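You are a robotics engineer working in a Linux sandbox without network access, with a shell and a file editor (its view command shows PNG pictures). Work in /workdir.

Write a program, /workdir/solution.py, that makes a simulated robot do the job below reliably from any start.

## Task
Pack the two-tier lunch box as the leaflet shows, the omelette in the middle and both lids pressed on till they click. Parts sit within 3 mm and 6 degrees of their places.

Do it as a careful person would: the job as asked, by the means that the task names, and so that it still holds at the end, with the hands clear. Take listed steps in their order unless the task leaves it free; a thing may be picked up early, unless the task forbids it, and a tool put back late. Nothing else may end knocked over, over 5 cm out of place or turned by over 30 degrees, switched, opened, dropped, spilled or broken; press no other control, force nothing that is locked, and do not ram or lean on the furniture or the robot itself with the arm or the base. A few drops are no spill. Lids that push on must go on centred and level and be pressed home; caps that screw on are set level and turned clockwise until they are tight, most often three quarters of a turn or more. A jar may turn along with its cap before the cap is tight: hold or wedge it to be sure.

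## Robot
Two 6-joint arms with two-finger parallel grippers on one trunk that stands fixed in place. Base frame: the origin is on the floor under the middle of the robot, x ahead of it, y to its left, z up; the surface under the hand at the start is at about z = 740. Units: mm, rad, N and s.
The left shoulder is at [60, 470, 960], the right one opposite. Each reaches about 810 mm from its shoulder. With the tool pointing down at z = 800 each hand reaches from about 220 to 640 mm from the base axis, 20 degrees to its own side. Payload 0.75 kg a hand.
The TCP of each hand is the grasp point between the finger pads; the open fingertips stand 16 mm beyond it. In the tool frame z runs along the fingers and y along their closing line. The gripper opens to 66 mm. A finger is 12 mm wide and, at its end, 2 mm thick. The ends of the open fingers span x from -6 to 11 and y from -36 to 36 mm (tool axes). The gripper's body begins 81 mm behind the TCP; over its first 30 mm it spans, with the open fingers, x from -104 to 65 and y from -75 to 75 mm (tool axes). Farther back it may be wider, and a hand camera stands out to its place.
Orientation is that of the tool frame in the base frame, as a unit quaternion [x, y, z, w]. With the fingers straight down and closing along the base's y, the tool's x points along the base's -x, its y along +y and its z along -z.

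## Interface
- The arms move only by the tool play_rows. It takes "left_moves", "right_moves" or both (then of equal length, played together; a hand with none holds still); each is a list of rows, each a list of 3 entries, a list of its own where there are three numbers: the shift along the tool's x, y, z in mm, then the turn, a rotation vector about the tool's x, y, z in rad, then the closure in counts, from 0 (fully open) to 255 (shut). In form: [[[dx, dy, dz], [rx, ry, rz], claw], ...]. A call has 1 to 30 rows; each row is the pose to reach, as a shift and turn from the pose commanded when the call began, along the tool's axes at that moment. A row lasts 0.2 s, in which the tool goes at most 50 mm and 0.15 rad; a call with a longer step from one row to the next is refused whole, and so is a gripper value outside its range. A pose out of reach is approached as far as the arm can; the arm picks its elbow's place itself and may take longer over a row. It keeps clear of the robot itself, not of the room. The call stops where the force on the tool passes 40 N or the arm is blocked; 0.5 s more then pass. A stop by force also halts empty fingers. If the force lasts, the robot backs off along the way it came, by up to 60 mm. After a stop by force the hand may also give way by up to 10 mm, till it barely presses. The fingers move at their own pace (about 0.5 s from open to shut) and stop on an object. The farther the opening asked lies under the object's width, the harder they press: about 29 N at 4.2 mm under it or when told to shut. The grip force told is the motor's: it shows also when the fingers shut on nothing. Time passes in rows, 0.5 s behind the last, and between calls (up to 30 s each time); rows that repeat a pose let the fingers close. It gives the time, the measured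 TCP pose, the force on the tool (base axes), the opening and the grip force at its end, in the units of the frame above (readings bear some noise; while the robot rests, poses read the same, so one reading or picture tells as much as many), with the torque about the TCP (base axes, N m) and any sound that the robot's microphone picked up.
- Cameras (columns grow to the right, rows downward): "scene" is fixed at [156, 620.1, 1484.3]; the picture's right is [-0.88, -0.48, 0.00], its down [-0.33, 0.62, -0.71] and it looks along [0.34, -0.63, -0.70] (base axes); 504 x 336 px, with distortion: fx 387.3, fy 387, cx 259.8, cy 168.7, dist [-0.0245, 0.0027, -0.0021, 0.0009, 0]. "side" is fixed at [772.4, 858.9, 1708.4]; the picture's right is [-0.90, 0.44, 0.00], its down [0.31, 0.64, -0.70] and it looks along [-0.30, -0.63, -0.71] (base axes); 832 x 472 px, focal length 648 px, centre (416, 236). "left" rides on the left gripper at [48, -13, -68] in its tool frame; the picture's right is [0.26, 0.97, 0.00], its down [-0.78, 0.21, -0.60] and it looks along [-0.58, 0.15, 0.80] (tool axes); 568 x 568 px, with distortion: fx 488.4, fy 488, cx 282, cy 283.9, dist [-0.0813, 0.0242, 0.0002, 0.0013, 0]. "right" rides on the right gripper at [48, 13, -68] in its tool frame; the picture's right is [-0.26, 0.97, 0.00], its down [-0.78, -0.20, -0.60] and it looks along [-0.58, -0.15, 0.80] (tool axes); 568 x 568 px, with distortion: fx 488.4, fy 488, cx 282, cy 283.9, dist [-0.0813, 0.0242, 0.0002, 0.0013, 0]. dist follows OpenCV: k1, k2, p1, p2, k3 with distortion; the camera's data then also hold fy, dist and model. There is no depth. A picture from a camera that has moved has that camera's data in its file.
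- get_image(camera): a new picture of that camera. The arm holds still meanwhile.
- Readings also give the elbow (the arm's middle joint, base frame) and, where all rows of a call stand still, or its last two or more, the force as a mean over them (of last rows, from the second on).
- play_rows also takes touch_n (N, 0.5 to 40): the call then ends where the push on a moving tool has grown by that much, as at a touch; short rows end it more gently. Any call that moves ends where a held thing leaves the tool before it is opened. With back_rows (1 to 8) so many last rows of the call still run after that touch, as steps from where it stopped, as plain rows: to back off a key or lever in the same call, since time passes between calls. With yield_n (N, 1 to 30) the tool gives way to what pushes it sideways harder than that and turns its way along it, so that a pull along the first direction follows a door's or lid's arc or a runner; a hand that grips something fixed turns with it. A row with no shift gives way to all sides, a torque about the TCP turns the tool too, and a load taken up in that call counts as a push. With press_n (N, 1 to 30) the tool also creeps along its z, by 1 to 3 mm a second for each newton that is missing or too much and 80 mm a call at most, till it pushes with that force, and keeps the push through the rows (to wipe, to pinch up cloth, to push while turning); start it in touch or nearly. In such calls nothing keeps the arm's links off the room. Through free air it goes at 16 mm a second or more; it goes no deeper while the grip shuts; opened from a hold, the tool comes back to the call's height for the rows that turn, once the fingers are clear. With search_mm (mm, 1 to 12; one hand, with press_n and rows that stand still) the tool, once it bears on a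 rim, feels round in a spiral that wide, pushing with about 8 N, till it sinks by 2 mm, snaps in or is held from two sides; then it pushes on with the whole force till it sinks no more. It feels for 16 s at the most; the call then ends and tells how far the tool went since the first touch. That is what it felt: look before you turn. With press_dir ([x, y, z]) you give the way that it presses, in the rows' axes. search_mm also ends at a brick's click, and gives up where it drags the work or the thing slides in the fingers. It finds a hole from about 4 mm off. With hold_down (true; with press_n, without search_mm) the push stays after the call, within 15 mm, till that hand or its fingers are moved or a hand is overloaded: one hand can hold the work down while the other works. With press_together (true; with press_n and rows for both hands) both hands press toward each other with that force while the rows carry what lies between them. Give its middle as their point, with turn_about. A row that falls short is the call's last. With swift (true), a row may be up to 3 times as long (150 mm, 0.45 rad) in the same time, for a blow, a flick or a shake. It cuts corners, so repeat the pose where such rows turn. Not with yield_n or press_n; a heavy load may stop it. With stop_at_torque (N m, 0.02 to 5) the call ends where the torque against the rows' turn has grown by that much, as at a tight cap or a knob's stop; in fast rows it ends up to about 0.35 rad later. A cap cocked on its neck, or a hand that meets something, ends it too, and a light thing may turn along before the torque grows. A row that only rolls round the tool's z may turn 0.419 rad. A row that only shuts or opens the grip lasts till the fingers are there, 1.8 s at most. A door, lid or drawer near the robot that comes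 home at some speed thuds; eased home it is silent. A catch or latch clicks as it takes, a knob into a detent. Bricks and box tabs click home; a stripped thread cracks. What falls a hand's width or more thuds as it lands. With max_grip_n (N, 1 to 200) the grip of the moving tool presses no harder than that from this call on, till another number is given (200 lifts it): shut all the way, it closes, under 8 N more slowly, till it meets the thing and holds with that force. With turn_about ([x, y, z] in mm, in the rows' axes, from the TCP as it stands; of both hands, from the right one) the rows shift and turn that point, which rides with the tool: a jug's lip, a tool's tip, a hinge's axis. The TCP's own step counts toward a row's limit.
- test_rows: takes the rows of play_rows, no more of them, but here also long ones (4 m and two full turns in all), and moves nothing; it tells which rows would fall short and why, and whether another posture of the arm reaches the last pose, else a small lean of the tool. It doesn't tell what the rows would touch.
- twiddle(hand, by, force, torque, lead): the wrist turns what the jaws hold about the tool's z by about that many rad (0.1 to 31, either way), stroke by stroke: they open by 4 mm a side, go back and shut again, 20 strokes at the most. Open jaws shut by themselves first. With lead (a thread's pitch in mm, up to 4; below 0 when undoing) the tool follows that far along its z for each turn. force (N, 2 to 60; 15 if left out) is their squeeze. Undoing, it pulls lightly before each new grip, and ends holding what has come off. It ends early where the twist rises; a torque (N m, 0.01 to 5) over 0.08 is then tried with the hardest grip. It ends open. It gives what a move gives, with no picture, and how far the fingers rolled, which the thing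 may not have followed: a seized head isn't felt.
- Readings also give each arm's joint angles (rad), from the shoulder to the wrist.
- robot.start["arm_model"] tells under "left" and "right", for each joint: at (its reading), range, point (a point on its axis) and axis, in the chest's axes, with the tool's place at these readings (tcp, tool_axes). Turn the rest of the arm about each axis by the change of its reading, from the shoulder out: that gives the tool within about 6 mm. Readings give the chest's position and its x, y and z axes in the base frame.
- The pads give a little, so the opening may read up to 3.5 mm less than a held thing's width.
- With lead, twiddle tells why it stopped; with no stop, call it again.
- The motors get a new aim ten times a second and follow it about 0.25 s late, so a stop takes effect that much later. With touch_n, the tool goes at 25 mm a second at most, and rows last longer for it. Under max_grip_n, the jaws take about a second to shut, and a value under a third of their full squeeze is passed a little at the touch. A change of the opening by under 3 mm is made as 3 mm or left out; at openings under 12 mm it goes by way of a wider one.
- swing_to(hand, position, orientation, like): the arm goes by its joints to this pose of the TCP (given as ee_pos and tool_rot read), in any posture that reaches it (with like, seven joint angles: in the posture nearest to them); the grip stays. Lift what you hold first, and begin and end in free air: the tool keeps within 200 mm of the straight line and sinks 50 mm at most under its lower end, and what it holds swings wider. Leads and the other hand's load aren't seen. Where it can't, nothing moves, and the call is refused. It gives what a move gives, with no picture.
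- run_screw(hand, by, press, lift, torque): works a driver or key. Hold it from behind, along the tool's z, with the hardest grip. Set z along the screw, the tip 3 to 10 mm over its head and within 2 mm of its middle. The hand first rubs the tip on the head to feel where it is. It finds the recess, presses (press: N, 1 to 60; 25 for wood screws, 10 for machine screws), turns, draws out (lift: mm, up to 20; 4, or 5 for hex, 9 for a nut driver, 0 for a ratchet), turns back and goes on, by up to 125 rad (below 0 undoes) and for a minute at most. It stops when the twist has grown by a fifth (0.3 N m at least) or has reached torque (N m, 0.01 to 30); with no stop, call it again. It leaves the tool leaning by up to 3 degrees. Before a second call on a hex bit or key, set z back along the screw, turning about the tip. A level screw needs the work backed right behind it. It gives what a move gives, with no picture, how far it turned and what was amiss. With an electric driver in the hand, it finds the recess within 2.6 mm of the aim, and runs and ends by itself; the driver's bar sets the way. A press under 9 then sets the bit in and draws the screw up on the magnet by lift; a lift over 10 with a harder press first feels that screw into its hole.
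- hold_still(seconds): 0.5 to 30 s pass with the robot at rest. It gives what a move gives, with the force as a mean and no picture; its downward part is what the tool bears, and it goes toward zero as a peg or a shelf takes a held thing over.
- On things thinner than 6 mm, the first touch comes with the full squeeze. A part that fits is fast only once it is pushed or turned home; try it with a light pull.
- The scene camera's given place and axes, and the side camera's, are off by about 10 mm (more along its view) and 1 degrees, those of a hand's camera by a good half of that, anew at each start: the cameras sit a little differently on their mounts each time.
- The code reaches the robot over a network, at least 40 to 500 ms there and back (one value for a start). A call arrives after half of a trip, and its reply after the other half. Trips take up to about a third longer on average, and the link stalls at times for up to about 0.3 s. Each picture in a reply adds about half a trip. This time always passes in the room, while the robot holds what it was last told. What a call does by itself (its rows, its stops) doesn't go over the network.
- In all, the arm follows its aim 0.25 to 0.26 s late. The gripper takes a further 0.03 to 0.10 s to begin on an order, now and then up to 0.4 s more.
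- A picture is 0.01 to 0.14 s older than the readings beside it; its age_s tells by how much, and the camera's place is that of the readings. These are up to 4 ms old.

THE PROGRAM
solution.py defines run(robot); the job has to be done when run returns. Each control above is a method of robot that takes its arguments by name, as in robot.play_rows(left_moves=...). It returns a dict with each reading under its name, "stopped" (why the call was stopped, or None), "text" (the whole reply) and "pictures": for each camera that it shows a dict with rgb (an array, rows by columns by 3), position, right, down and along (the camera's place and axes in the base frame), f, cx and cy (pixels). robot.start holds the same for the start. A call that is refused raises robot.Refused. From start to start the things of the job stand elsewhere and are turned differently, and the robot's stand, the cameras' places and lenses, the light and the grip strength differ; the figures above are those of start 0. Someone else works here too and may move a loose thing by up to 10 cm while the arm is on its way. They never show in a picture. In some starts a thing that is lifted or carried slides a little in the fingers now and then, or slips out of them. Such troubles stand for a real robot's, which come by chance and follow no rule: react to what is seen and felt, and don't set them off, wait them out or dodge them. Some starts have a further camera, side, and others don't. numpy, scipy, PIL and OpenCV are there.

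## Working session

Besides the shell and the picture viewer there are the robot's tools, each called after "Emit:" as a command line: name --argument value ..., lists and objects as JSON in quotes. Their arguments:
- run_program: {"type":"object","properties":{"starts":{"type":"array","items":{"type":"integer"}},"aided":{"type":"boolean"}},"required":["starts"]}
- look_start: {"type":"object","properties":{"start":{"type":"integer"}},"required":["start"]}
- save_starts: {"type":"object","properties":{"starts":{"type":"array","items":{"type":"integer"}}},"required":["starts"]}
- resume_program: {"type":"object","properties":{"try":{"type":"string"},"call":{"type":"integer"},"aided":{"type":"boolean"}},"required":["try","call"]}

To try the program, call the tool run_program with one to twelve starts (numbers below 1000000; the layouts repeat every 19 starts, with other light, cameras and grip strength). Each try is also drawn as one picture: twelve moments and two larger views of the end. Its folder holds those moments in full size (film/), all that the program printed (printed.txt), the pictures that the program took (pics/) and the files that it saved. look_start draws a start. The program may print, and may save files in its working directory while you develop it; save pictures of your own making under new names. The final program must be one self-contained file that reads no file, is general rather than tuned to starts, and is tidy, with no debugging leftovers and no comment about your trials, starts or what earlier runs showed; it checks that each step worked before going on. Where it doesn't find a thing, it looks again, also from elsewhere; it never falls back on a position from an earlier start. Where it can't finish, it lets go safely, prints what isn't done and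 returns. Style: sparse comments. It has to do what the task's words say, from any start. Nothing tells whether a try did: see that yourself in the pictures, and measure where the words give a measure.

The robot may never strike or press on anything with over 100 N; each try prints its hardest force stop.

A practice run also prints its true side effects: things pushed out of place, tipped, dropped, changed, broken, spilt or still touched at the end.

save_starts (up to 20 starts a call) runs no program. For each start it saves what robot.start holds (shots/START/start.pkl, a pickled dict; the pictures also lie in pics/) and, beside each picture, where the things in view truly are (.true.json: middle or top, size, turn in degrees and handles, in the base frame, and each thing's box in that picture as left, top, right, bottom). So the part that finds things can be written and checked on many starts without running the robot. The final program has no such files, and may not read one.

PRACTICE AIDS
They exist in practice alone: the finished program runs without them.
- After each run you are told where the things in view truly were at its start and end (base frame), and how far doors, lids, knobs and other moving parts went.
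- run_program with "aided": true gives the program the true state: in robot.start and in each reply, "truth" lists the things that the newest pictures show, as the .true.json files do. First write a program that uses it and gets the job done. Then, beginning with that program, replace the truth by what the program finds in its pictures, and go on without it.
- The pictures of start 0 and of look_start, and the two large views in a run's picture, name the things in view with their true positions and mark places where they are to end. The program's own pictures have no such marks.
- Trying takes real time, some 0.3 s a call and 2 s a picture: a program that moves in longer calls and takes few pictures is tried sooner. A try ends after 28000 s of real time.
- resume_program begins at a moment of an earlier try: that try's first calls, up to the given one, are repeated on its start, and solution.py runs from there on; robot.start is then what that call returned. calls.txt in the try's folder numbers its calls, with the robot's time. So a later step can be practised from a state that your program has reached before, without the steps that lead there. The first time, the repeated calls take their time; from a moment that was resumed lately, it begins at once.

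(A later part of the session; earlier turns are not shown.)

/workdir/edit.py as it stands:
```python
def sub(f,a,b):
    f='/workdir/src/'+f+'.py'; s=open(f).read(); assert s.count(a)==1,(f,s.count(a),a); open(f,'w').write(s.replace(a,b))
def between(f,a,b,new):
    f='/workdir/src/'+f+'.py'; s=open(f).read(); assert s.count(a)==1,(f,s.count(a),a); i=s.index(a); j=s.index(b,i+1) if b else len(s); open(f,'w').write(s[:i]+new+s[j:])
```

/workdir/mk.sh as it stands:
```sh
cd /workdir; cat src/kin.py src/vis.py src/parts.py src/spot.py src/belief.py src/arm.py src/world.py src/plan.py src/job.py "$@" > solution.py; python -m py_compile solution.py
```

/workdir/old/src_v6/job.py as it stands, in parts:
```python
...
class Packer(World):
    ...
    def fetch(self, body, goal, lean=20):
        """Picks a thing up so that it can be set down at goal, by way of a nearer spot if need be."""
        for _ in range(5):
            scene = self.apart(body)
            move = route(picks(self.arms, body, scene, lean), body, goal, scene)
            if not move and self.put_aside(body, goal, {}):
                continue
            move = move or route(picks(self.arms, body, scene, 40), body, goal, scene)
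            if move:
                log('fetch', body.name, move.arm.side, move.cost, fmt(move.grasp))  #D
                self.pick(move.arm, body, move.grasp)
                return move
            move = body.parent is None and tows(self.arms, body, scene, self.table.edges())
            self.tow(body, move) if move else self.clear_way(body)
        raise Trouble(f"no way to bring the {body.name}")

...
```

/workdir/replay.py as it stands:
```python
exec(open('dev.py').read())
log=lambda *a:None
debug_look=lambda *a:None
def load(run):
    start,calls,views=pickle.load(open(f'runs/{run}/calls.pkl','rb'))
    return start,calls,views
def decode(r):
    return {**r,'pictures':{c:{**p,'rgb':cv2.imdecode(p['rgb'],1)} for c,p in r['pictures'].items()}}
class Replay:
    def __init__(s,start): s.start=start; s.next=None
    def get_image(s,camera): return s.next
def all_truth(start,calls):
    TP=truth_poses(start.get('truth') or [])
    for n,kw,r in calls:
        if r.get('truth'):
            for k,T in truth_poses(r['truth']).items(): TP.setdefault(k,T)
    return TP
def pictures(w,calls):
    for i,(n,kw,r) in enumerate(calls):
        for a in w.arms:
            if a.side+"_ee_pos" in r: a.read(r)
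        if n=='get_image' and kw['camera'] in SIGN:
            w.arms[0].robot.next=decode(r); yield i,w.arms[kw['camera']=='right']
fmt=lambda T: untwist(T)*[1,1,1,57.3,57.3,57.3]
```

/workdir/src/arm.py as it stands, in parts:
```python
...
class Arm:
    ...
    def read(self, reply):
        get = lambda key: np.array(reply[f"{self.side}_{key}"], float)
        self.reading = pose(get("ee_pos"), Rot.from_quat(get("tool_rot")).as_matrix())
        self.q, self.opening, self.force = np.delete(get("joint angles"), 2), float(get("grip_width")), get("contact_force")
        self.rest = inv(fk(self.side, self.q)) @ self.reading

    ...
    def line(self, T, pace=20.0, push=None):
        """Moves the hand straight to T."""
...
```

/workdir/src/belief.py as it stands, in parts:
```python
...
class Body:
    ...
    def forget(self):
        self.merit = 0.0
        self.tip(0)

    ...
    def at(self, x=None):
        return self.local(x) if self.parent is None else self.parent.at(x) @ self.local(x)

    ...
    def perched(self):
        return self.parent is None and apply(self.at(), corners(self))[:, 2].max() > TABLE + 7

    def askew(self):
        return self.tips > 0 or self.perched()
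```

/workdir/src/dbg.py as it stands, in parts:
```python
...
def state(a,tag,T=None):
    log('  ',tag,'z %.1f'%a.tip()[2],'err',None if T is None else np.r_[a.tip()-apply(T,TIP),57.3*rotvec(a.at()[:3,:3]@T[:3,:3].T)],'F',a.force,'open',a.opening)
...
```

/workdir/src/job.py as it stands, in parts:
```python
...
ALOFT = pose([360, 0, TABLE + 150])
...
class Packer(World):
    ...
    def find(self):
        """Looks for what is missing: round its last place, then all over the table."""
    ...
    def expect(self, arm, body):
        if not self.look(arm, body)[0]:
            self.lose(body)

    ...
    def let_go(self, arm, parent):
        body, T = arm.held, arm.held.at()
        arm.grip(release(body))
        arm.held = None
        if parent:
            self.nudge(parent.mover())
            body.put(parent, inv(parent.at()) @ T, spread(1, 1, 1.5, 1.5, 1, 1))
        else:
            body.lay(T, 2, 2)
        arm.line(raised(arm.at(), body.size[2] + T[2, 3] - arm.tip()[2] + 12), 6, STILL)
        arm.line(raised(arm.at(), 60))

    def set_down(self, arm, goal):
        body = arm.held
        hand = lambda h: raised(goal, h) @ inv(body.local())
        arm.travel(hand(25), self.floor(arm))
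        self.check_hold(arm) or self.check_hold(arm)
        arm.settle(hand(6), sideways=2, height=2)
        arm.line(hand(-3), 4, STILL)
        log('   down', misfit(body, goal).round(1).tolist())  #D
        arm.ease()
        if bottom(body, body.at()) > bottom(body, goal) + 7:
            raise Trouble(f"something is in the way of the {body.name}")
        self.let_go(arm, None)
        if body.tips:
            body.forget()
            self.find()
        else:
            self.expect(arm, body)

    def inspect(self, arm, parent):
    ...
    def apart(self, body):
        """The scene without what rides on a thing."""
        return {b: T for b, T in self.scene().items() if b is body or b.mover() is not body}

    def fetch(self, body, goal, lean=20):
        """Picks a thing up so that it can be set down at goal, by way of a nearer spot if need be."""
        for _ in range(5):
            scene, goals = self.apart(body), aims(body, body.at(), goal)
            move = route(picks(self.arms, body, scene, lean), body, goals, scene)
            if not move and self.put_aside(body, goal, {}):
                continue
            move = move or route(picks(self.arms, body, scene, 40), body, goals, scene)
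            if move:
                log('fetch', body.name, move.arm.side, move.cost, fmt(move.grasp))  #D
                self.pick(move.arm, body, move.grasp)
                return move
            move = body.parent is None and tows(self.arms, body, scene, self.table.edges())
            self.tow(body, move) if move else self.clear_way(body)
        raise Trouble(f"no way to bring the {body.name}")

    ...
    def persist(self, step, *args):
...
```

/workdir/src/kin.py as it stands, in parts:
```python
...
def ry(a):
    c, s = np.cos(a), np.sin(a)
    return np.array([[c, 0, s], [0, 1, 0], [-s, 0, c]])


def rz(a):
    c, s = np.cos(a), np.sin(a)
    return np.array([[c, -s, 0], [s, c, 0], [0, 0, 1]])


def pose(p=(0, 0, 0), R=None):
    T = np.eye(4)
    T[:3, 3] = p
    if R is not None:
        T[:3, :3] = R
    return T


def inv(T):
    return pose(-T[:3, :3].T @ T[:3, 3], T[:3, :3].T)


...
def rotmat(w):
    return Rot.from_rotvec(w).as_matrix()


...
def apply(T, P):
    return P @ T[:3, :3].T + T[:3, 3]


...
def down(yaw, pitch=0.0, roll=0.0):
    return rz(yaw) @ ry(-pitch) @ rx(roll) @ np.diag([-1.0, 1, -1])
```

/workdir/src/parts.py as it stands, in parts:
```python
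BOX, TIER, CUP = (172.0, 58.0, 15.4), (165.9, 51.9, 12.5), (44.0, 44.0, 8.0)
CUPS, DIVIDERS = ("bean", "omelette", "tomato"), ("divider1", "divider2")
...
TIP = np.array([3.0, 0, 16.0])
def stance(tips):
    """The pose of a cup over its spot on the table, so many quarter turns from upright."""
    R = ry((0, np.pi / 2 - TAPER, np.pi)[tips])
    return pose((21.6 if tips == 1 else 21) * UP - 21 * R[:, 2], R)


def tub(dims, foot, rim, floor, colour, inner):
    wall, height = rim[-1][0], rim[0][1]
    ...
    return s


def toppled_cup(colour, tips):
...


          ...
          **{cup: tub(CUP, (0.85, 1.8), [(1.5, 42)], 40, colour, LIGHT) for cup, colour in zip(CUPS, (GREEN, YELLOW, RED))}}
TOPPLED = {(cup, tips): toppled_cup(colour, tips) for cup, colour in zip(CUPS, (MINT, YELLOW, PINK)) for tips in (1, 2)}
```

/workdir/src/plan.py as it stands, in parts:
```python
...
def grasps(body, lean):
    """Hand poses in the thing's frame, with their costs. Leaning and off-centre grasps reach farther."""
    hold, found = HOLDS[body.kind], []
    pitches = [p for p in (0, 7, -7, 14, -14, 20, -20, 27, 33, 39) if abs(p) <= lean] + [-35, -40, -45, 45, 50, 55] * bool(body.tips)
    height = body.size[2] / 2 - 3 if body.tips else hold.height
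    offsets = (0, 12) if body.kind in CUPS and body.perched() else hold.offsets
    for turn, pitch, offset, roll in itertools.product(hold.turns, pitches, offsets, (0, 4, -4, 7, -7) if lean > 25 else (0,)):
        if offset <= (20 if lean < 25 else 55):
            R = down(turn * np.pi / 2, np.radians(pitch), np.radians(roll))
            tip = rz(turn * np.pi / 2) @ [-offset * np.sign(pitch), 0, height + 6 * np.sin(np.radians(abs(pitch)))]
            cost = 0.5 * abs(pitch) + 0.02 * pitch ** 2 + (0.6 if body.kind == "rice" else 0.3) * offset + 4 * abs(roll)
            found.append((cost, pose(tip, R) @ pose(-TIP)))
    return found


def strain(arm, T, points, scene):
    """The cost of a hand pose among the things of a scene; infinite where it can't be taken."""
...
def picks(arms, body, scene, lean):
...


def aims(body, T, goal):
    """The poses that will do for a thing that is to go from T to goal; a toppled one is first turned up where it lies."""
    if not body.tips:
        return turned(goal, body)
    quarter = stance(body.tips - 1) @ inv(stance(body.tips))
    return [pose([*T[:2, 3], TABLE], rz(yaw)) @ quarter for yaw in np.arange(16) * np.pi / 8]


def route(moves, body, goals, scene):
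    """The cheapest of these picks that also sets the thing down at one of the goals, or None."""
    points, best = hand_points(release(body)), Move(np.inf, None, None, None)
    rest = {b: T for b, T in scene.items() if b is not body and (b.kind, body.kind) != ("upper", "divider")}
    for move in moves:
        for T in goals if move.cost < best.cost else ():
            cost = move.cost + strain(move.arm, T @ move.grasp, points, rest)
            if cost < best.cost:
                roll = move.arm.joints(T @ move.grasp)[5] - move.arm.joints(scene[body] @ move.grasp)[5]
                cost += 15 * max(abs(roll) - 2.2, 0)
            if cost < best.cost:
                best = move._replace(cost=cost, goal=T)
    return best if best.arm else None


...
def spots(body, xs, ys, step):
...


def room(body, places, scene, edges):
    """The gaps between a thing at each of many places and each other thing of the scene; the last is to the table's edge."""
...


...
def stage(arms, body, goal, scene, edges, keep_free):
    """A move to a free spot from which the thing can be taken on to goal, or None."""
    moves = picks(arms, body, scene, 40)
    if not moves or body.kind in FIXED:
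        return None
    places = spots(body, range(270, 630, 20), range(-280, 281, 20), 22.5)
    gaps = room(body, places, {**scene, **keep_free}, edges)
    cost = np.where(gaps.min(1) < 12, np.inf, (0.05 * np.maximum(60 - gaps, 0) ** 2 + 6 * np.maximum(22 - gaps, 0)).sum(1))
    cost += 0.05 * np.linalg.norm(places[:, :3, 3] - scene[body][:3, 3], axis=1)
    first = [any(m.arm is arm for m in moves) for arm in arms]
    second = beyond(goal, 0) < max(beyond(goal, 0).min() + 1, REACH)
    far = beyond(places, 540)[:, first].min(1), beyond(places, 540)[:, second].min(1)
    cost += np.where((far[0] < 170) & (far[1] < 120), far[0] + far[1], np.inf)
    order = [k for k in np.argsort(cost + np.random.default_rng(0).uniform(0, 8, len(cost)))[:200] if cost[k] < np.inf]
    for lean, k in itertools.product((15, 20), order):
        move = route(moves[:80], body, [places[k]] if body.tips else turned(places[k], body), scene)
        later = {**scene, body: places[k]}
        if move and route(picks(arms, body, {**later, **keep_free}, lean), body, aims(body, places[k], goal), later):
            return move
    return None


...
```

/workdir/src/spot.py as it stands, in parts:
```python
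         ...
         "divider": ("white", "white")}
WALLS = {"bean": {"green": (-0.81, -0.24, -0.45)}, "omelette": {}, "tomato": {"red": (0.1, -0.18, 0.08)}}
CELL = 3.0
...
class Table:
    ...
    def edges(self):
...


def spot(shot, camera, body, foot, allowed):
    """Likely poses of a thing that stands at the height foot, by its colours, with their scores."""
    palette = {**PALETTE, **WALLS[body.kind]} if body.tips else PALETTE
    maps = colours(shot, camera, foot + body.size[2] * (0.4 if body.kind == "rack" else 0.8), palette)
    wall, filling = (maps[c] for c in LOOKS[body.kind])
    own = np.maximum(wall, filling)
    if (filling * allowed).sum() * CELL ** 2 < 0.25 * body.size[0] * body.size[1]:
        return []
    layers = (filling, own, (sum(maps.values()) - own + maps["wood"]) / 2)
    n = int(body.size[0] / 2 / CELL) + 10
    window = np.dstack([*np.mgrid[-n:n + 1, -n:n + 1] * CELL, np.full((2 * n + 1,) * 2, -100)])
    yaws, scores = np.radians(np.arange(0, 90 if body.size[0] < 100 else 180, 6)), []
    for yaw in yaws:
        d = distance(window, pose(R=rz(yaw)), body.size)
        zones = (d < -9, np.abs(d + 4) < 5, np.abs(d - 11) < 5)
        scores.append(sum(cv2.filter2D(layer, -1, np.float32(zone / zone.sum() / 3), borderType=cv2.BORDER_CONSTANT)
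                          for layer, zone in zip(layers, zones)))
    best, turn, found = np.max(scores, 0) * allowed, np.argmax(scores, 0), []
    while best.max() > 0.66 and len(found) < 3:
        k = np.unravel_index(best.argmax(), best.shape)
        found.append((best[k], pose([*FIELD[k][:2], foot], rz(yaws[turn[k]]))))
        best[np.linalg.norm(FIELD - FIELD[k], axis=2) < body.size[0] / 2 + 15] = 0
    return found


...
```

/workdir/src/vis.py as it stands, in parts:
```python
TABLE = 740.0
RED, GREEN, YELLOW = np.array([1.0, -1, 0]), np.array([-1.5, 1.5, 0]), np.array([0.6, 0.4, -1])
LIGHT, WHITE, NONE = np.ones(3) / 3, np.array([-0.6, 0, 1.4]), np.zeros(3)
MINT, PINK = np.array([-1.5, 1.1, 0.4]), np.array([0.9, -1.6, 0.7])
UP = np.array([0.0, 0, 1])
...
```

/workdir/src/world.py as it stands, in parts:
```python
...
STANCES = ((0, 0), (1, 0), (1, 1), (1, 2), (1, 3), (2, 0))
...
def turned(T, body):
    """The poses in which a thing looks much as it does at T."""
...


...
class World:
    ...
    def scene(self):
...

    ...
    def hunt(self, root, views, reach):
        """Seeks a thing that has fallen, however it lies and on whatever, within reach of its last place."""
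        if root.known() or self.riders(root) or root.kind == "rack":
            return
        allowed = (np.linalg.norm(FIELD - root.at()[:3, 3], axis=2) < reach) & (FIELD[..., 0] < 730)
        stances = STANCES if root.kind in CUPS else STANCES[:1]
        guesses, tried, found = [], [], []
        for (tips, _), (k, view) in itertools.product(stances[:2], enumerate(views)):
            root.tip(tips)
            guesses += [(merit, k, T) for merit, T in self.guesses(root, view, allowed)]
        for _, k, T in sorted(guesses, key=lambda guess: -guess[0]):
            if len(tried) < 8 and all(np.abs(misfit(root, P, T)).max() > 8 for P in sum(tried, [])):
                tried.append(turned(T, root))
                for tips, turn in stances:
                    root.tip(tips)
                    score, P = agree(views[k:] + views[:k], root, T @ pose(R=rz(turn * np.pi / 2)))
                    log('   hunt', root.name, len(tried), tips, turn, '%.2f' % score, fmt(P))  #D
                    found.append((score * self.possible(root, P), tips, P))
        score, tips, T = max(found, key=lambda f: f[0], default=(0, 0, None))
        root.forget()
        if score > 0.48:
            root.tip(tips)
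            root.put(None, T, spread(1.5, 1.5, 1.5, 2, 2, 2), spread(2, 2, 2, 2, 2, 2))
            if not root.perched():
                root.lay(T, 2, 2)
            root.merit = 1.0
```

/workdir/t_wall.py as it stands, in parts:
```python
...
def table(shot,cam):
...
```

View /workdir/v/rev.png

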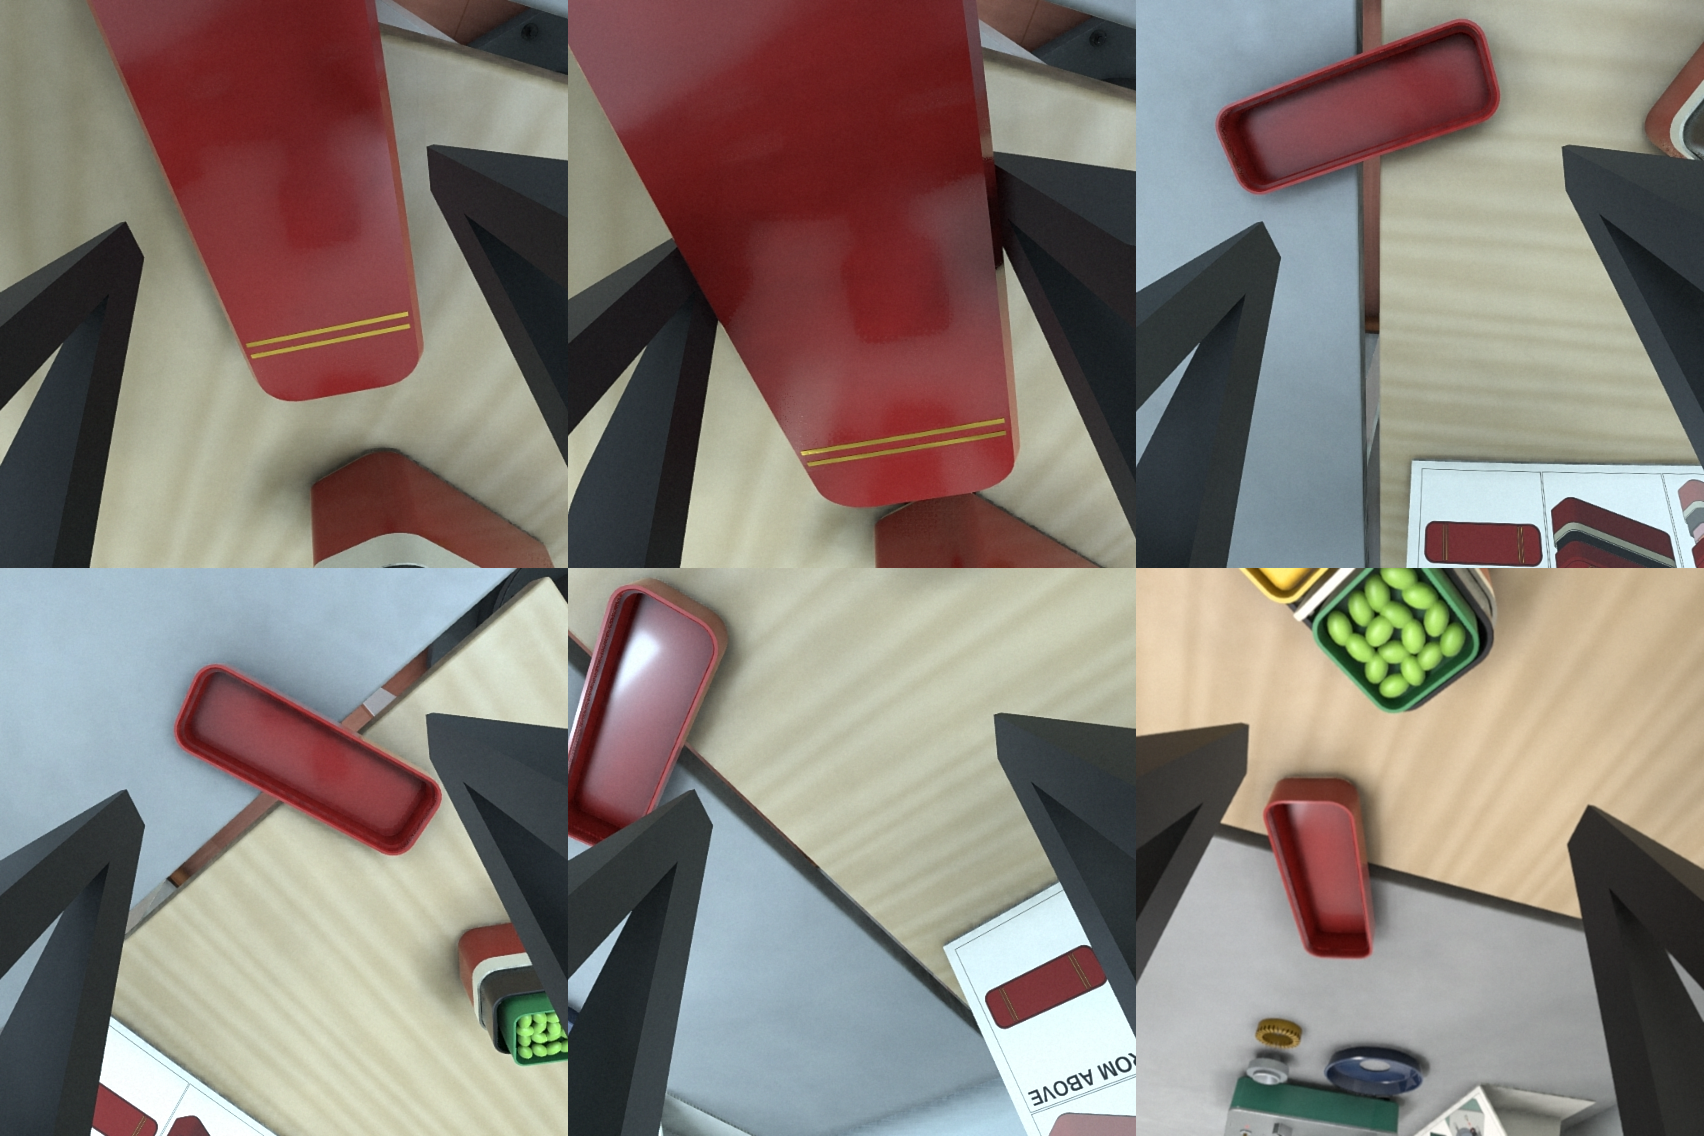

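```bash
cd /workdir && cp -r src old/src_v10 && python - <<'E'
from edit import *
sub('parts','''TOPPLED = {(cup, tips): toppled_cup(colour, tips) for cup, colour in zip(CUPS, (MINT, YELLOW, PINK)) for tips in (1, 2)}
''','''TOPPLED = {("lid", 2): tub(BOX, (0, 4), [(2.3, 28)], 2.5, RED, LIGHT),
           **{(cup, tips): toppled_cup(colour, tips) for cup, colour in zip(CUPS, (MINT, YELLOW, PINK)) for tips in (1, 2)}}
''')
sub('spot','WALLS = {"bean": {"green": (-0.81, -0.24, -0.45)}, "omelette": {}, "tomato"','WALLS = {"bean": {"green": (-0.81, -0.24, -0.45)}, "tomato"')
sub('spot','**WALLS[body.kind]}','**WALLS.get(body.kind, {})}')
sub('belief','''    def askew(self):''','''    def upturned(self):
        return self.kind == "lid" and self.tips > 0

    def askew(self):''')
sub('world','stances = STANCES if root.kind in CUPS else STANCES[:1]','stances = [(tips, turn) for tips, turn in STANCES if not tips or (root.kind, tips) in TOPPLED]')
sub('plan','''    height = body.size[2] / 2 - 3 if body.tips else hold.height
    offsets = (0, 12) if body.kind in CUPS and body.perched() else hold.offsets
    for turn, pitch, offset, roll in itertools.product(hold.turns, pitches, offsets, (0, 4, -4, 7, -7) if lean > 25 else (0,)):
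        if offset <= (20 if lean < 25 else 55):
            R = down(turn * np.pi / 2, np.radians(pitch), np.radians(roll))
            tip = rz(turn * np.pi / 2) @ [-offset * np.sign(pitch), 0, height + 6 * np.sin(np.radians(abs(pitch)))]
            cost = 0.5 * abs(pitch) + 0.02 * pitch ** 2 + (0.6 if body.kind == "rice" else 0.3) * offset + 4 * abs(roll)
            found.append((cost, pose(tip, R) @ pose(-TIP)))
    return found
''','''    height, offsets = hold.height, [offset for offset in hold.offsets if offset <= 20 or lean > 25]
    if body.upturned():
        offsets = (45,)
    elif body.kind in CUPS:
        height, offsets = body.size[2] / 2 - 3 if body.tips else height, (0, 12) if body.perched() else offsets
    for turn, pitch, offset, roll in itertools.product(hold.turns, pitches, offsets, (0, 4, -4, 7, -7) if lean > 25 else (0,)):
        R = down(turn * np.pi / 2, np.radians(pitch), np.radians(roll))
        tip = rz(turn * np.pi / 2) @ [-offset * np.sign(pitch), 0, height + 6 * np.sin(np.radians(abs(pitch)))]
        cost = 0.5 * abs(pitch) + 0.02 * pitch ** 2 + (0.6 if body.kind == "rice" else 0.3) * offset + 4 * abs(roll)
        found.append((cost, pose(tip, R) @ pose(-TIP)))
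    return found
''')
between('plan','def aims(body, T, goal):','def route(','''def aims(body, scene, goal, edges):
    """The poses that will do on the way to goal. A toppled cup is first turned up where it lies, an upturned lid stood on end."""
    if body.upturned():
        lanes = spots(body, range(330, 560, 45), range(-200, 201, 50), 30)
        on_end = pose([100, 0, body.size[0] / 2], ry(-np.pi / 2))
        return [P for lane in lanes[room(body, lanes, scene, edges).min(1) > 30] for P in turned(lane @ on_end, body)]
    if body.tips:
        quarter = stance(body.tips - 1) @ inv(stance(body.tips))
        return [pose([*scene[body][:2, 3], TABLE], rz(yaw)) @ quarter for yaw in np.arange(16) * np.pi / 8]
    return turned(goal, body)


def descent(body, T, hand):
    """The hand's way while a lid that stands on end at T turns in the fingers and comes down on its rim."""
    if not body.upturned() or T[2, 2] > 0.5:
        return []
    lever = apply(hand, TIP - 9 * UP) - [*apply(T, body.size[2] * UP)[:2], TABLE]
    return [pose(rotmat(np.cross(UP, T[:3, 2]) * angle) @ lever - lever) @ hand for angle in np.linspace(0, 1.48, 9)]


''')
sub('plan','''            if cost < best.cost:
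                roll =''','''            if cost < best.cost:
                cost += sum(strain(move.arm, P, points, rest) for P in descent(body, T, T @ move.grasp)[4::4])
                roll =''')
sub('plan','''aims(body, places[k], goal), later)''','''aims(body, later, goal, edges), later)''')
sub('job','''            scene, goals = self.apart(body), aims(body, body.at(), goal)
''','''            scene = self.apart(body)
            goals = aims(body, scene, goal, self.table.edges())
''')
sub('job','''        self.let_go(arm, None)
        if body.tips:
            body.forget()
            self.find()
        else:
            self.expect(arm, body)
''','''        try:
            for T in descent(body, goal, hand(-3)):
                arm.line(T, 6, -5 * UP)
                state(arm, 'descent', T)  #D
        finally:
            self.let_go(arm, None)
        if body.tips:
            body.forget()
            self.find()
        else:
            self.expect(arm, body)
''')
E
grep -n "aims(" src/*.py t_plan*.py | cut -c1-120
```

```text
src/job.py:346:            goals = aims(body, scene, goal, self.table.edges())
src/plan.py:54:def aims(body, scene, goal, edges):
src/plan.py:148:        if move and route(picks(arms, body, {**later, **keep_free}, lean), body, aims(body, later, goal,
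```

```bash
cd /workdir && export OMP_NUM_THREADS=1 OPENBLAS_NUM_THREADS=1 && python - <<'E'
from edit import *
sub('job','body.size[2] + T[2, 3] - arm.tip()[2] + 12','body.size[2] + max(T[2, 3], TABLE) - arm.tip()[2] + 12')
E
cat > src/exp10.py <<'E'


def work(s):
    s.persist(s.survey, 0.0, s.roots); s.persist(s.find)
    lid=s.things['lid']
    def over():
        if lid.tips: return
        lid.tips=2; log('CHAOS over')
        move=s.fetch(lid,ALOFT); s.set_down(move.arm,move.goal)
    for k in range(2):
        s.persist(over)
        log('CHAOS tips',lid.tips,fmt(lid.at())); print('after over',lid.tips)
        s.persist(s.tidy)
        log('CHAOS tips',lid.tips,fmt(lid.at())); print('after tidy',lid.tips)
    for arm in s.arms: s.persist(s.retire,arm)
    return ['test']
Packer.work=work
E
cat > t_flip.py <<'E'
exec(open('replay.py').read())
for _f in ('plan',): exec(compile(open(f'/workdir/src/{_f}.py').read(),_f+'.py','exec'))
start,calls,views=load('023_start33'); w=World(Replay(start)); lid=w.things['lid']; lid.tip(2); lid.merit=1
rice=w.things['rice']; edges=(230.,-300.); ALOFT=pose([360,0,890])
for x,y,yaw in [(415,-222,-70),(500,-48,0),(550,-200,90),(400,150,45),(600,100,120),(330,-250,0)]:
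    scene={lid:pose([x,y,TABLE],rz(np.radians(yaw))),rice:pose([330,20,TABLE],rz(1.2))}
    t=time.time(); goals=aims(lid,scene,ALOFT,edges); mv=picks(w.arms,lid,scene,20); m=route(mv,lid,goals,scene)
    print((x,y,yaw),len(goals),len(mv),m and (m.arm.side,round(m.cost),fmt(m.grasp).round(),m.goal[:3,3],m.goal[:3,2]),'%.1fs'%(time.time()-t))
    if not m:
        m=stage(w.arms,lid,ALOFT,scene,edges,{}); print('    stage',m and (m.arm.side,round(m.cost),fmt(m.goal).round()),'%.1fs'%(time.time()-t))
E
python t_flip.py
```

```text
(415, -222, -70) 552 21 ('right', 75, array([  57.,    0.,   21.,   -0., -145.,   -0.]), array([ 641.6, -200. ,  826. ]), array([-0.87,  0.5 ,  0.  ])) 0.4s
(500, -48, 0) 552 6 None 0.1s
    stage ('right', 21, array([ 470., -120.,  740.,    0.,    0.,   90.])) 1.0s
(550, -200, 90) 552 14 ('right', 74, array([-57.,   0.,  21., 172.,  -0.,  54.]), array([ 641.6, -200. ,  826. ]), array([-0.87,  0.5 ,  0.  ])) 0.3s
(400, 150, 45) 552 14 ('left', 78, array([  57.,    0.,   21.,   -0., -145.,   -0.]), array([415. , -36.6, 826. ]), array([0.5 , 0.87, 0.  ])) 0.3s
(600, 100, 120) 552 9 ('left', 93, array([  58.,    0.,   20.,   -0., -140.,   -0.]), array([510., -50., 826.]), array([0., 1., 0.])) 0.3s
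(330, -250, 0) 552 18 ('right', 65, array([  57.,    0.,   21.,   -0., -145.,   -0.]), array([ 641.6, -200. ,  826. ]), array([-0.87,  0.5 ,  0.  ])) 0.3s
```

```bash
cd /workdir && python - <<'E'
from edit import *
sub('plan','range(330, 560, 45), range(-200, 201, 50), 30)','range(310, 500, 45), range(-200, 201, 50), 30)')
E
sh mk.sh src/dbg.py src/exp10.py
```

```text
(no output)
```

Emit:
run_program --starts '[8,13]' --aided true

```text
start 8: the program ran to its end; ended at 634 s after 146 calls; force stops 0; side effects: none; picture: runs/026_start8/film.png
truly, at the start (base frame, mm): rice tier middle [505.0, -30.0, 761.0], turned 175.0 degrees; upper tier middle [423.0, 361.0, 756.0], turned -66.0 degrees; divider middle [385.0, 206.0, 770.0], turned 179.0 degrees; divider middle [384.0, 164.0, 770.0], turned 179.0 degrees; bean cup middle [305.0, -58.0, 761.0], turned 6.0 degrees; omelette cup middle [611.0, 69.0, 761.0], turned 142.0 degrees; tomato cup middle [366.0, 80.0, 761.0], turned 158.0 degrees; inner lid middle [499.0, 142.0, 749.0], turned 110.0 degrees; lunch box lid middle [499.0, -178.0, 754.0], turned -62.0 degrees; divider rack middle [385.0, 185.0, 751.0], turned -91.0 degrees; brass flame ring middle [415.0, -530.0, 747.0], turned 90.0 degrees
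truly, at the end (base frame, mm): rice tier middle [505.0, -30.0, 761.0], turned 175.0 degrees; upper tier middle [423.0, 361.0, 756.0], turned -66.0 degrees; divider middle [385.0, 206.0, 770.0], turned 179.0 degrees; divider middle [384.0, 164.0, 770.0], turned 179.0 degrees; bean cup middle [310.0, 3.0, 761.0], turned -22.0 degrees; omelette cup middle [611.0, 69.0, 761.0], turned 142.0 degrees; tomato cup middle [366.0, 80.0, 761.0], turned 158.0 degrees; inner lid middle [499.0, 142.0, 749.0], turned 110.0 degrees; lunch box lid middle [431.0, -114.0, 754.0], turned -45.0 degrees; filter spout middle [375.0, 528.0, 811.0], turned -90.0 degrees; divider rack middle [385.0, 185.0, 751.0], turned -91.0 degrees; brass flame ring middle [415.0, -530.0, 747.0], turned 90.0 degrees; spout stand middle [375.0, 575.0, 753.0], turned -90.0 degrees; cartridge stopper middle [375.0, 615.0, 771.0], turned 90.0 degrees; filter housing middle [550.0, 575.0, 805.0], turned 90.0 degrees; burner head middle [415.0, -625.0, 755.0], turned 90.0 degrees
Trouble: the right arm: stopped in row 20 (right hand): the held thing left the tool; the commanded pose is now the measured one.
after over 2
Trouble: the lid can't be reached.
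Trouble: the lid can't be reached.
Trouble: the lid can't be reached.
Trouble: the lid can't be reached.
Trouble: the lid can't be reached.
Trouble: the lid can't be reached.
Trouble: the lid can't be reached.
Trouble: the lid can't be reached.
Trouble: the lid can't be reached.
after tidy 2
after over 2
Trouble: the lid can't be reached.
Trouble: the lid can't be reached.
Trouble: the lid can't be reached.
Trouble: the lid can't be reached.
Trouble: the lid can't be reached.
Trouble: the lid can't be reached.
Trouble: the lid can't be reached.
Trouble: the lid can't be reached.
Trouble: the lid can't be reached.
after tidy 2
Not packed: test.

start 13: the program ran to its end; ended at 683 s after 238 calls; force stops 0; side effects: none; picture: runs/026_start13/film.png
truly, at the start (base frame, mm): rice tier middle [480.0, 143.0, 761.0], turned 178.0 degrees; upper tier middle [470.0, 390.0, 756.0], turned -96.0 degrees; divider middle [294.0, 224.0, 770.0], turned -159.0 degrees; divider middle [308.0, 184.0, 770.0], turned -159.0 degrees; bean cup middle [339.0, 64.0, 761.0], turned -119.0 degrees; omelette cup middle [295.0, -54.0, 761.0], turned 134.0 degrees; tomato cup middle [331.0, -134.0, 761.0], turned -137.0 degrees; inner lid middle [571.0, 223.0, 749.0], turned -177.0 degrees; lunch box lid middle [552.0, -15.0, 754.0], turned -133.0 degrees; filter spout middle [375.0, 528.0, 811.0], turned -90.0 degrees; divider rack middle [301.0, 204.0, 751.0], turned -69.0 degrees; filter housing middle [550.0, 575.0, 805.0], turned 90.0 degrees; spout stand middle [375.0, 575.0, 753.0], turned -90.0 degrees; cartridge stopper middle [375.0, 615.0, 771.0], turned 90.0 degrees
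truly, at the end (base frame, mm): rice tier middle [480.0, 143.0, 761.0], turned 178.0 degrees; upper tier middle [470.0, 390.0, 756.0], turned -96.0 degrees; divider middle [294.0, 224.0, 770.0], turned -159.0 degrees; divider middle [308.0, 184.0, 770.0], turned -159.0 degrees; bean cup middle [339.0, 65.0, 761.0], turned -119.0 degrees; omelette cup middle [294.0, -57.0, 761.0], turned 134.0 degrees; tomato cup middle [330.0, -137.0, 761.0], turned -135.0 degrees; inner lid middle [571.0, 223.0, 749.0], turned -177.0 degrees; lunch box lid middle [449.0, -52.0, 754.0], turned -60.0 degrees; filter spout middle [375.0, 528.0, 811.0], turned -90.0 degrees; divider rack middle [301.0, 204.0, 751.0], turned -69.0 degrees; brass flame ring middle [415.0, -530.0, 747.0], turned 90.0 degrees; spout stand middle [375.0, 575.0, 753.0], turned -90.0 degrees; cartridge stopper middle [375.0, 615.0, 771.0], turned 90.0 degrees; filter housing middle [550.0, 575.0, 805.0], turned 90.0 degrees; enamel drip dish middle [550.0, -585.0, 749.0], turned 90.0 degrees
Trouble: the lid isn't where it was.
after over 2
after tidy 0
after over 2
after tidy 0
Not packed: test.
```

```bash
cd /workdir && for r in 026_start13 026_start8; do echo == $r; grep -E "CHAOS|fetch|aside|tow |descent|TROUBLE|  down|new lid|hunt|in hand" runs/$r/log.txt | sed -E 's/ +/ /g; s/([0-9]\.[0-9]{2})[0-9]+/\1/g' | cut -c1-130 | head -52 | awk '!/descent/ || NR%2'; done
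```

```text
== 026_start13
[9] new lid [549.9 -29.9 46.3] 1.13
[20] CHAOS over
[20] aside lid right 25.40 [-44. 0. 23. 0. 173. 0.] [430. -60. 740. 0. 0. 90.]
[29] down z 749.4 err [ 0.5 -1. 2.7 0. -0.3 0. ] F [-7.4 -5.8 0.9] open 66.0
[33] in hand [ -40.9 0.2 29.4 -0.2 -172.8 0.1] [-45.2 -0. 7.8]
[37] in hand [ -40.9 0.2 29.5 -0.2 -172.8 0.2] [-45.2 -0. 7.9]
[39] down [[2.2, -0.9, -0.2], [2.2, -0.9, -0.3], [2.2, -0.8, 0.9], [2.1, -0.8, 0.8]]
[47] new lid [431. -57.7 90.3] 0.99
[47] fetch lid right 4.05 [ 3. 0. 22. 0. 180. 0.]
[54] down z 747.3 err [-0.2 0.9 1.3 0.3 -0.1 -0. ] F [-0.4 0.3 2.1] open 66.0
[58] in hand [ 4. 0. 21.3 0.1 179.9 -0.1] [ 1. -0. 5.3]
[61] in hand [ 4. 0. 21.3 -0.1 -180. 0.2] [ 1. -0. 5.3]
[63] down [[0.3, -0.0, -3.3], [0.5, -0.0, -3.1], [0.3, -0.5, -3.6], [0.5, -0.5, -3.5]]
[69] TROUBLE the lid isn't where it was
[85] hunt lid 1 0 0 0.37 [374.1 -96.2 761. 24.1 0.1 146. ]
[85] hunt lid 1 2 0 0.68 [373. -93. 764. 22. -6.4 145.2]
[85] hunt lid 2 0 0 0.32 [375.2 -98.6 754.6 22.6 5.3 146.7]
[85] hunt lid 2 2 0 0.68 [373.4 -93.3 763.4 21.7 -6.6 145.2]
[85] hunt lid 3 0 0 0.37 [373.6 -96.1 760.7 24.5 0.5 146.1]
[85] hunt lid 3 2 0 0.69 [372.9 -92.9 764. 21.9 -6.4 145.2]
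[85] hunt lid 4 0 0 0.35 [374.4 -97.5 758.9 23.4 2.4 146.3]
[85] hunt lid 4 2 0 0.68 [373.2 -92.9 763.8 21.7 -6.6 145.2]
[85] hunt lid 5 0 0 0.21 [365.2 -97.2 749.7 3.8 6.1 153.2]
[85] hunt lid 5 2 0 0.35 [365.6 -91.1 750.6 0.8 -1.7 149.7]
[85] hunt lid 6 0 0 0.20 [365.7 -98.6 747.9 3.2 5.8 153.4]
[85] hunt lid 6 2 0 0.45 [367.2 -89.1 762.5 13.6 -4.7 146.2]
[85] hunt lid 7 0 0 0.36 [371.4 -93.4 766. 26.9 -0.8 145.1]
[85] hunt lid 7 2 0 0.69 [372.6 -92.7 764.4 22. -6.4 145.2]
[85] hunt lid 8 0 0 0.31 [376.6 -99.2 752. 19.9 4.5 146.8]
[85] hunt lid 8 2 0 0.68 [373.2 -93.1 763.8 21.8 -6.4 145.2]
[85] CHAOS tips 2 [372.6 -92.7 764.4 22. -6.4 145.2]
[85] aside lid right 21.00 [-49.9 0. 22.2 179.7 -0. 11. ] [430. -80. 740. 0. 0. -67.5]
[91] down z 760.9 err [ 0.6 0.3 1.8 0.2 0. -0.3] F [ 0.7 -0.1 2. ] open 66.0
[95] in hand [ 47.1 -0.2 28. 179.6 -0.2 10.5] [-45.2 -0.1 6.7]
[99] in hand [ 46.9 -0.2 27.9 179.6 -0.2 10.2] [-45. -0.1 6.8]
[101] down [[-0.8, 0.1, 0.4], [-1.2, 0.1, 0.7], [-0.8, 1.2, 1.0], [-1.2, 1.2, 1.3]]
[120] hunt lid 1 0 0 0.38 [429.8 -77.6 740.5 3.5 5.8 112.3]
[120] hunt lid 1 2 0 0.66 [430. -77.3 739.3 -0.3 0.2 112.5]
[120] hunt lid 2 0 0 0.37 [429.8 -77.9 740.5 3. 5.5 112.2]
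[120] hunt lid 2 2 0 0.66 [429.9 -77.3 739.7 -0.6 -0.1 112.5]
[120] hunt lid 3 0 0 0.06 [373. -74.9 765.5 11. 1.8 125. ]
[120] hunt lid 3 2 0 0.10 [372. -75.3 766. 11.4 1.7 126. ]
[120] hunt lid 4 0 0 0.06 [380.1 -72.4 761.6 15.7 22. 112.5]
[120] hunt lid 4 2 0 0.09 [380.2 -70.7 760.4 3.5 6.5 111.4]
[120] hunt lid 5 0 0 0.08 [364. -70. 770. 17.3 24.8 112.2]
[120] hunt lid 5 2 0 0.08 [365.8 -68.7 769.8 9. 15.8 110.4]
[120] hunt lid 6 0 0 0.36 [432.3 -77.9 739.7 -5.4 -4.8 112.2]
[120] hunt lid 6 2 0 0.66 [429.9 -77.4 739.8 -0.9 -0.1 112.4]
[120] hunt lid 7 0 0 0.38 [429.7 -78.3 739.9 3.3 7.5 111.8]
[120] hunt lid 7 2 0 0.66 [429.8 -77.4 740. -0.5 0.1 112.5]
[120] hunt lid 8 0 0 0.36 [432.1 -78.1 739.7 -4.8 -4.5 112.3]
[120] hunt lid 8 2 0 0.66 [430. -77.4 739.8 -0.6 -0.3 112.5]
== 026_start8
[14] new lid [ 498.5 -178.5 -61.9] 1.11
[20] CHAOS over
[20] fetch lid right 120.30 [ 56.4 -0. 22.5 -159.7 0. 83.1]
[27] down z 752.8 err [ 0.2 0.5 1.9 -0.1 -0. -0.1] F [1.6 0.3 0.5] open 65.9
[31] in hand [-12.4 0.2 58.9 159.2 -0.4 -83.8] [44.1 0. 11.6]
[33] TROUBLE the right arm: stopped in row 20 (right hand): the held thing left the tool; the commanded pose is now the measured o
[54] hunt lid 1 0 0 0.36 [ 465. -194.2 735.4 -6.4 1.6 -2.7]
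[54] hunt lid 1 2 0 0.72 [ 461.6 -189.1 740.4 -0.2 0.1 -2.2]
[54] hunt lid 2 0 0 0.13 [ 472.5 -132.9 786.8 29.9 -0.4 -2.5]
[54] hunt lid 2 2 0 0.16 [ 473.6 -128. 794.3 19.8 0.4 -3.6]
[54] hunt lid 3 0 0 0.13 [ 472.3 -135. 784.9 29.4 -0.6 -2.6]
[54] hunt lid 3 2 0 0.16 [ 473.2 -130. 792.3 18.9 0.3 -3. ]
[54] hunt lid 4 0 0 0.11 [ 476.9 -134.6 795.7 41.8 -1.2 -0.6]
[54] hunt lid 4 2 0 0.15 [ 476.8 -132.3 794.3 47.1 -1.3 0. ]
[54] hunt lid 5 0 0 0.11 [ 474.3 -139.1 791.7 41.1 1.3 -8.5]
[54] hunt lid 5 2 0 0.11 [ 471.4 -130.7 778.2 37.3 3.8 -10.5]
[54] hunt lid 6 0 0 0.11 [ 471.5 -141.2 795.1 32.4 -0.7 -1.6]
[54] hunt lid 6 2 0 0.18 [ 474.7 -143.7 787.7 32. -0.2 -3.1]
[54] hunt lid 7 0 0 0.14 [ 469.1 -143.6 778.7 4.6 0.5 -2.9]
[54] hunt lid 7 2 0 0.20 [ 469.9 -143.6 778.4 7.2 0.3 -2.8]
[54] CHAOS tips 2 [ 461.6 -189.1 740. 0. 0. -2.2]
[54] aside lid right 19.08 [ 3. 0. 22. 0. 180. 0.] [ 430. -120. 740. 0. 0. 135.]
[61] down z 747.5 err [ 0.6 -0.1 1.5 -0. -0.2 -0. ] F [0.6 0.5 1.1] open 65.9
[65] in hand [ 3. 0. 22.6 -0.1 179.9 -0.2] [ 0. -0. 6.6]
[70] in hand [ 2.9 0.1 22.7 -0.1 179.9 -0.3] [-0.1 -0. 6.7]
[73] down [[-0.0, -0.5, -0.2], [0.1, -0.5, -0.5], [-0.0, -1.0, 0.1], [0.1, -1.0, -0.2]]
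[92] hunt lid 1 0 0 0.37 [ 432.8 -117.5 738.7 -0.2 -1.4 134.7]
[92] hunt lid 1 2 0 0.69 [ 430.8 -117.6 739.8 0.1 -0.3 135. ]
[92] hunt lid 2 0 0 0.32 [ 430.8 -123.6 736.9 7.9 22.5 133.3]
[92] hunt lid 2 2 0 0.69 [ 431.2 -117.6 739.5 -0.2 -1. 134.9]
[92] hunt lid 3 0 0 0.13 [ 392.9 -109. 752.2 -1.1 4.4 132.1]
[92] hunt lid 3 2 0 0.20 [ 401.6 -109.8 748.5 -0.6 5.2 132.1]
[92] hunt lid 4 0 0 0.34 [ 427.8 -120.2 748.7 18.4 43.2 129.5]
[92] hunt lid 4 2 0 0.38 [ 425. -122.9 749.1 18.4 45.5 128.2]
[92] hunt lid 5 0 0 0.17 [622.3 -30.1 804.2 19.7 17.7 14.1]
[92] hunt lid 5 2 0 0.14 [622.2 -30.9 801.6 19.5 19.2 12.7]
[92] hunt lid 6 0 0 0.30 [ 435.9 -118.7 737.3 -4.6 -16.4 134.1]
[92] hunt lid 6 2 0 0.41 [ 435.9 -115. 744.9 -10.9 -23. 133.2]
[92] hunt lid 7 0 0 0.29 [ 436.2 -119.4 737. -6.1 -15.6 134.2]
[92] hunt lid 7 2 0 0.30 [ 436.8 -118.7 751.4 -15.1 -36.2 130.8]
[92] hunt lid 8 0 0 0.34 [ 426.1 -121. 750.4 19.3 43.6 130.1]
[92] hunt lid 8 2 0 0.37 [ 424. -124.3 752.5 19.7 44.8 129.4]
[92] aside bean right 1.23 [ 0. 3. 46.5 127.3 -127.3 -0. ] [310. 0. 740. 0. 0. -22.5]
[99] down z 770.6 err [-0. 0.1 0.1 0.1 0. -0. ] F [0.4 1.3 1.3] open 58.0
[102] in hand [ 2.7 0. 46.2 127.5 -127. 0.2] [-0. -0.3 30.2]
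[106] in hand [ 2.6 0.1 46.2 -127.5 127.1 -0.3] [ 0. -0.3 30.2]
[108] down [[0.4, -0.2, -0.2], [0.4, -0.2, -0.1], [0.4, -0.2, -0.2], [0.4, -0.2, -0.1]]
[113] TROUBLE the lid can't be reached
[115] TROUBLE the lid can't be reached
[117] TROUBLE the lid can't be reached
[119] TROUBLE the lid can't be reached
[121] TROUBLE the lid can't be reached
```

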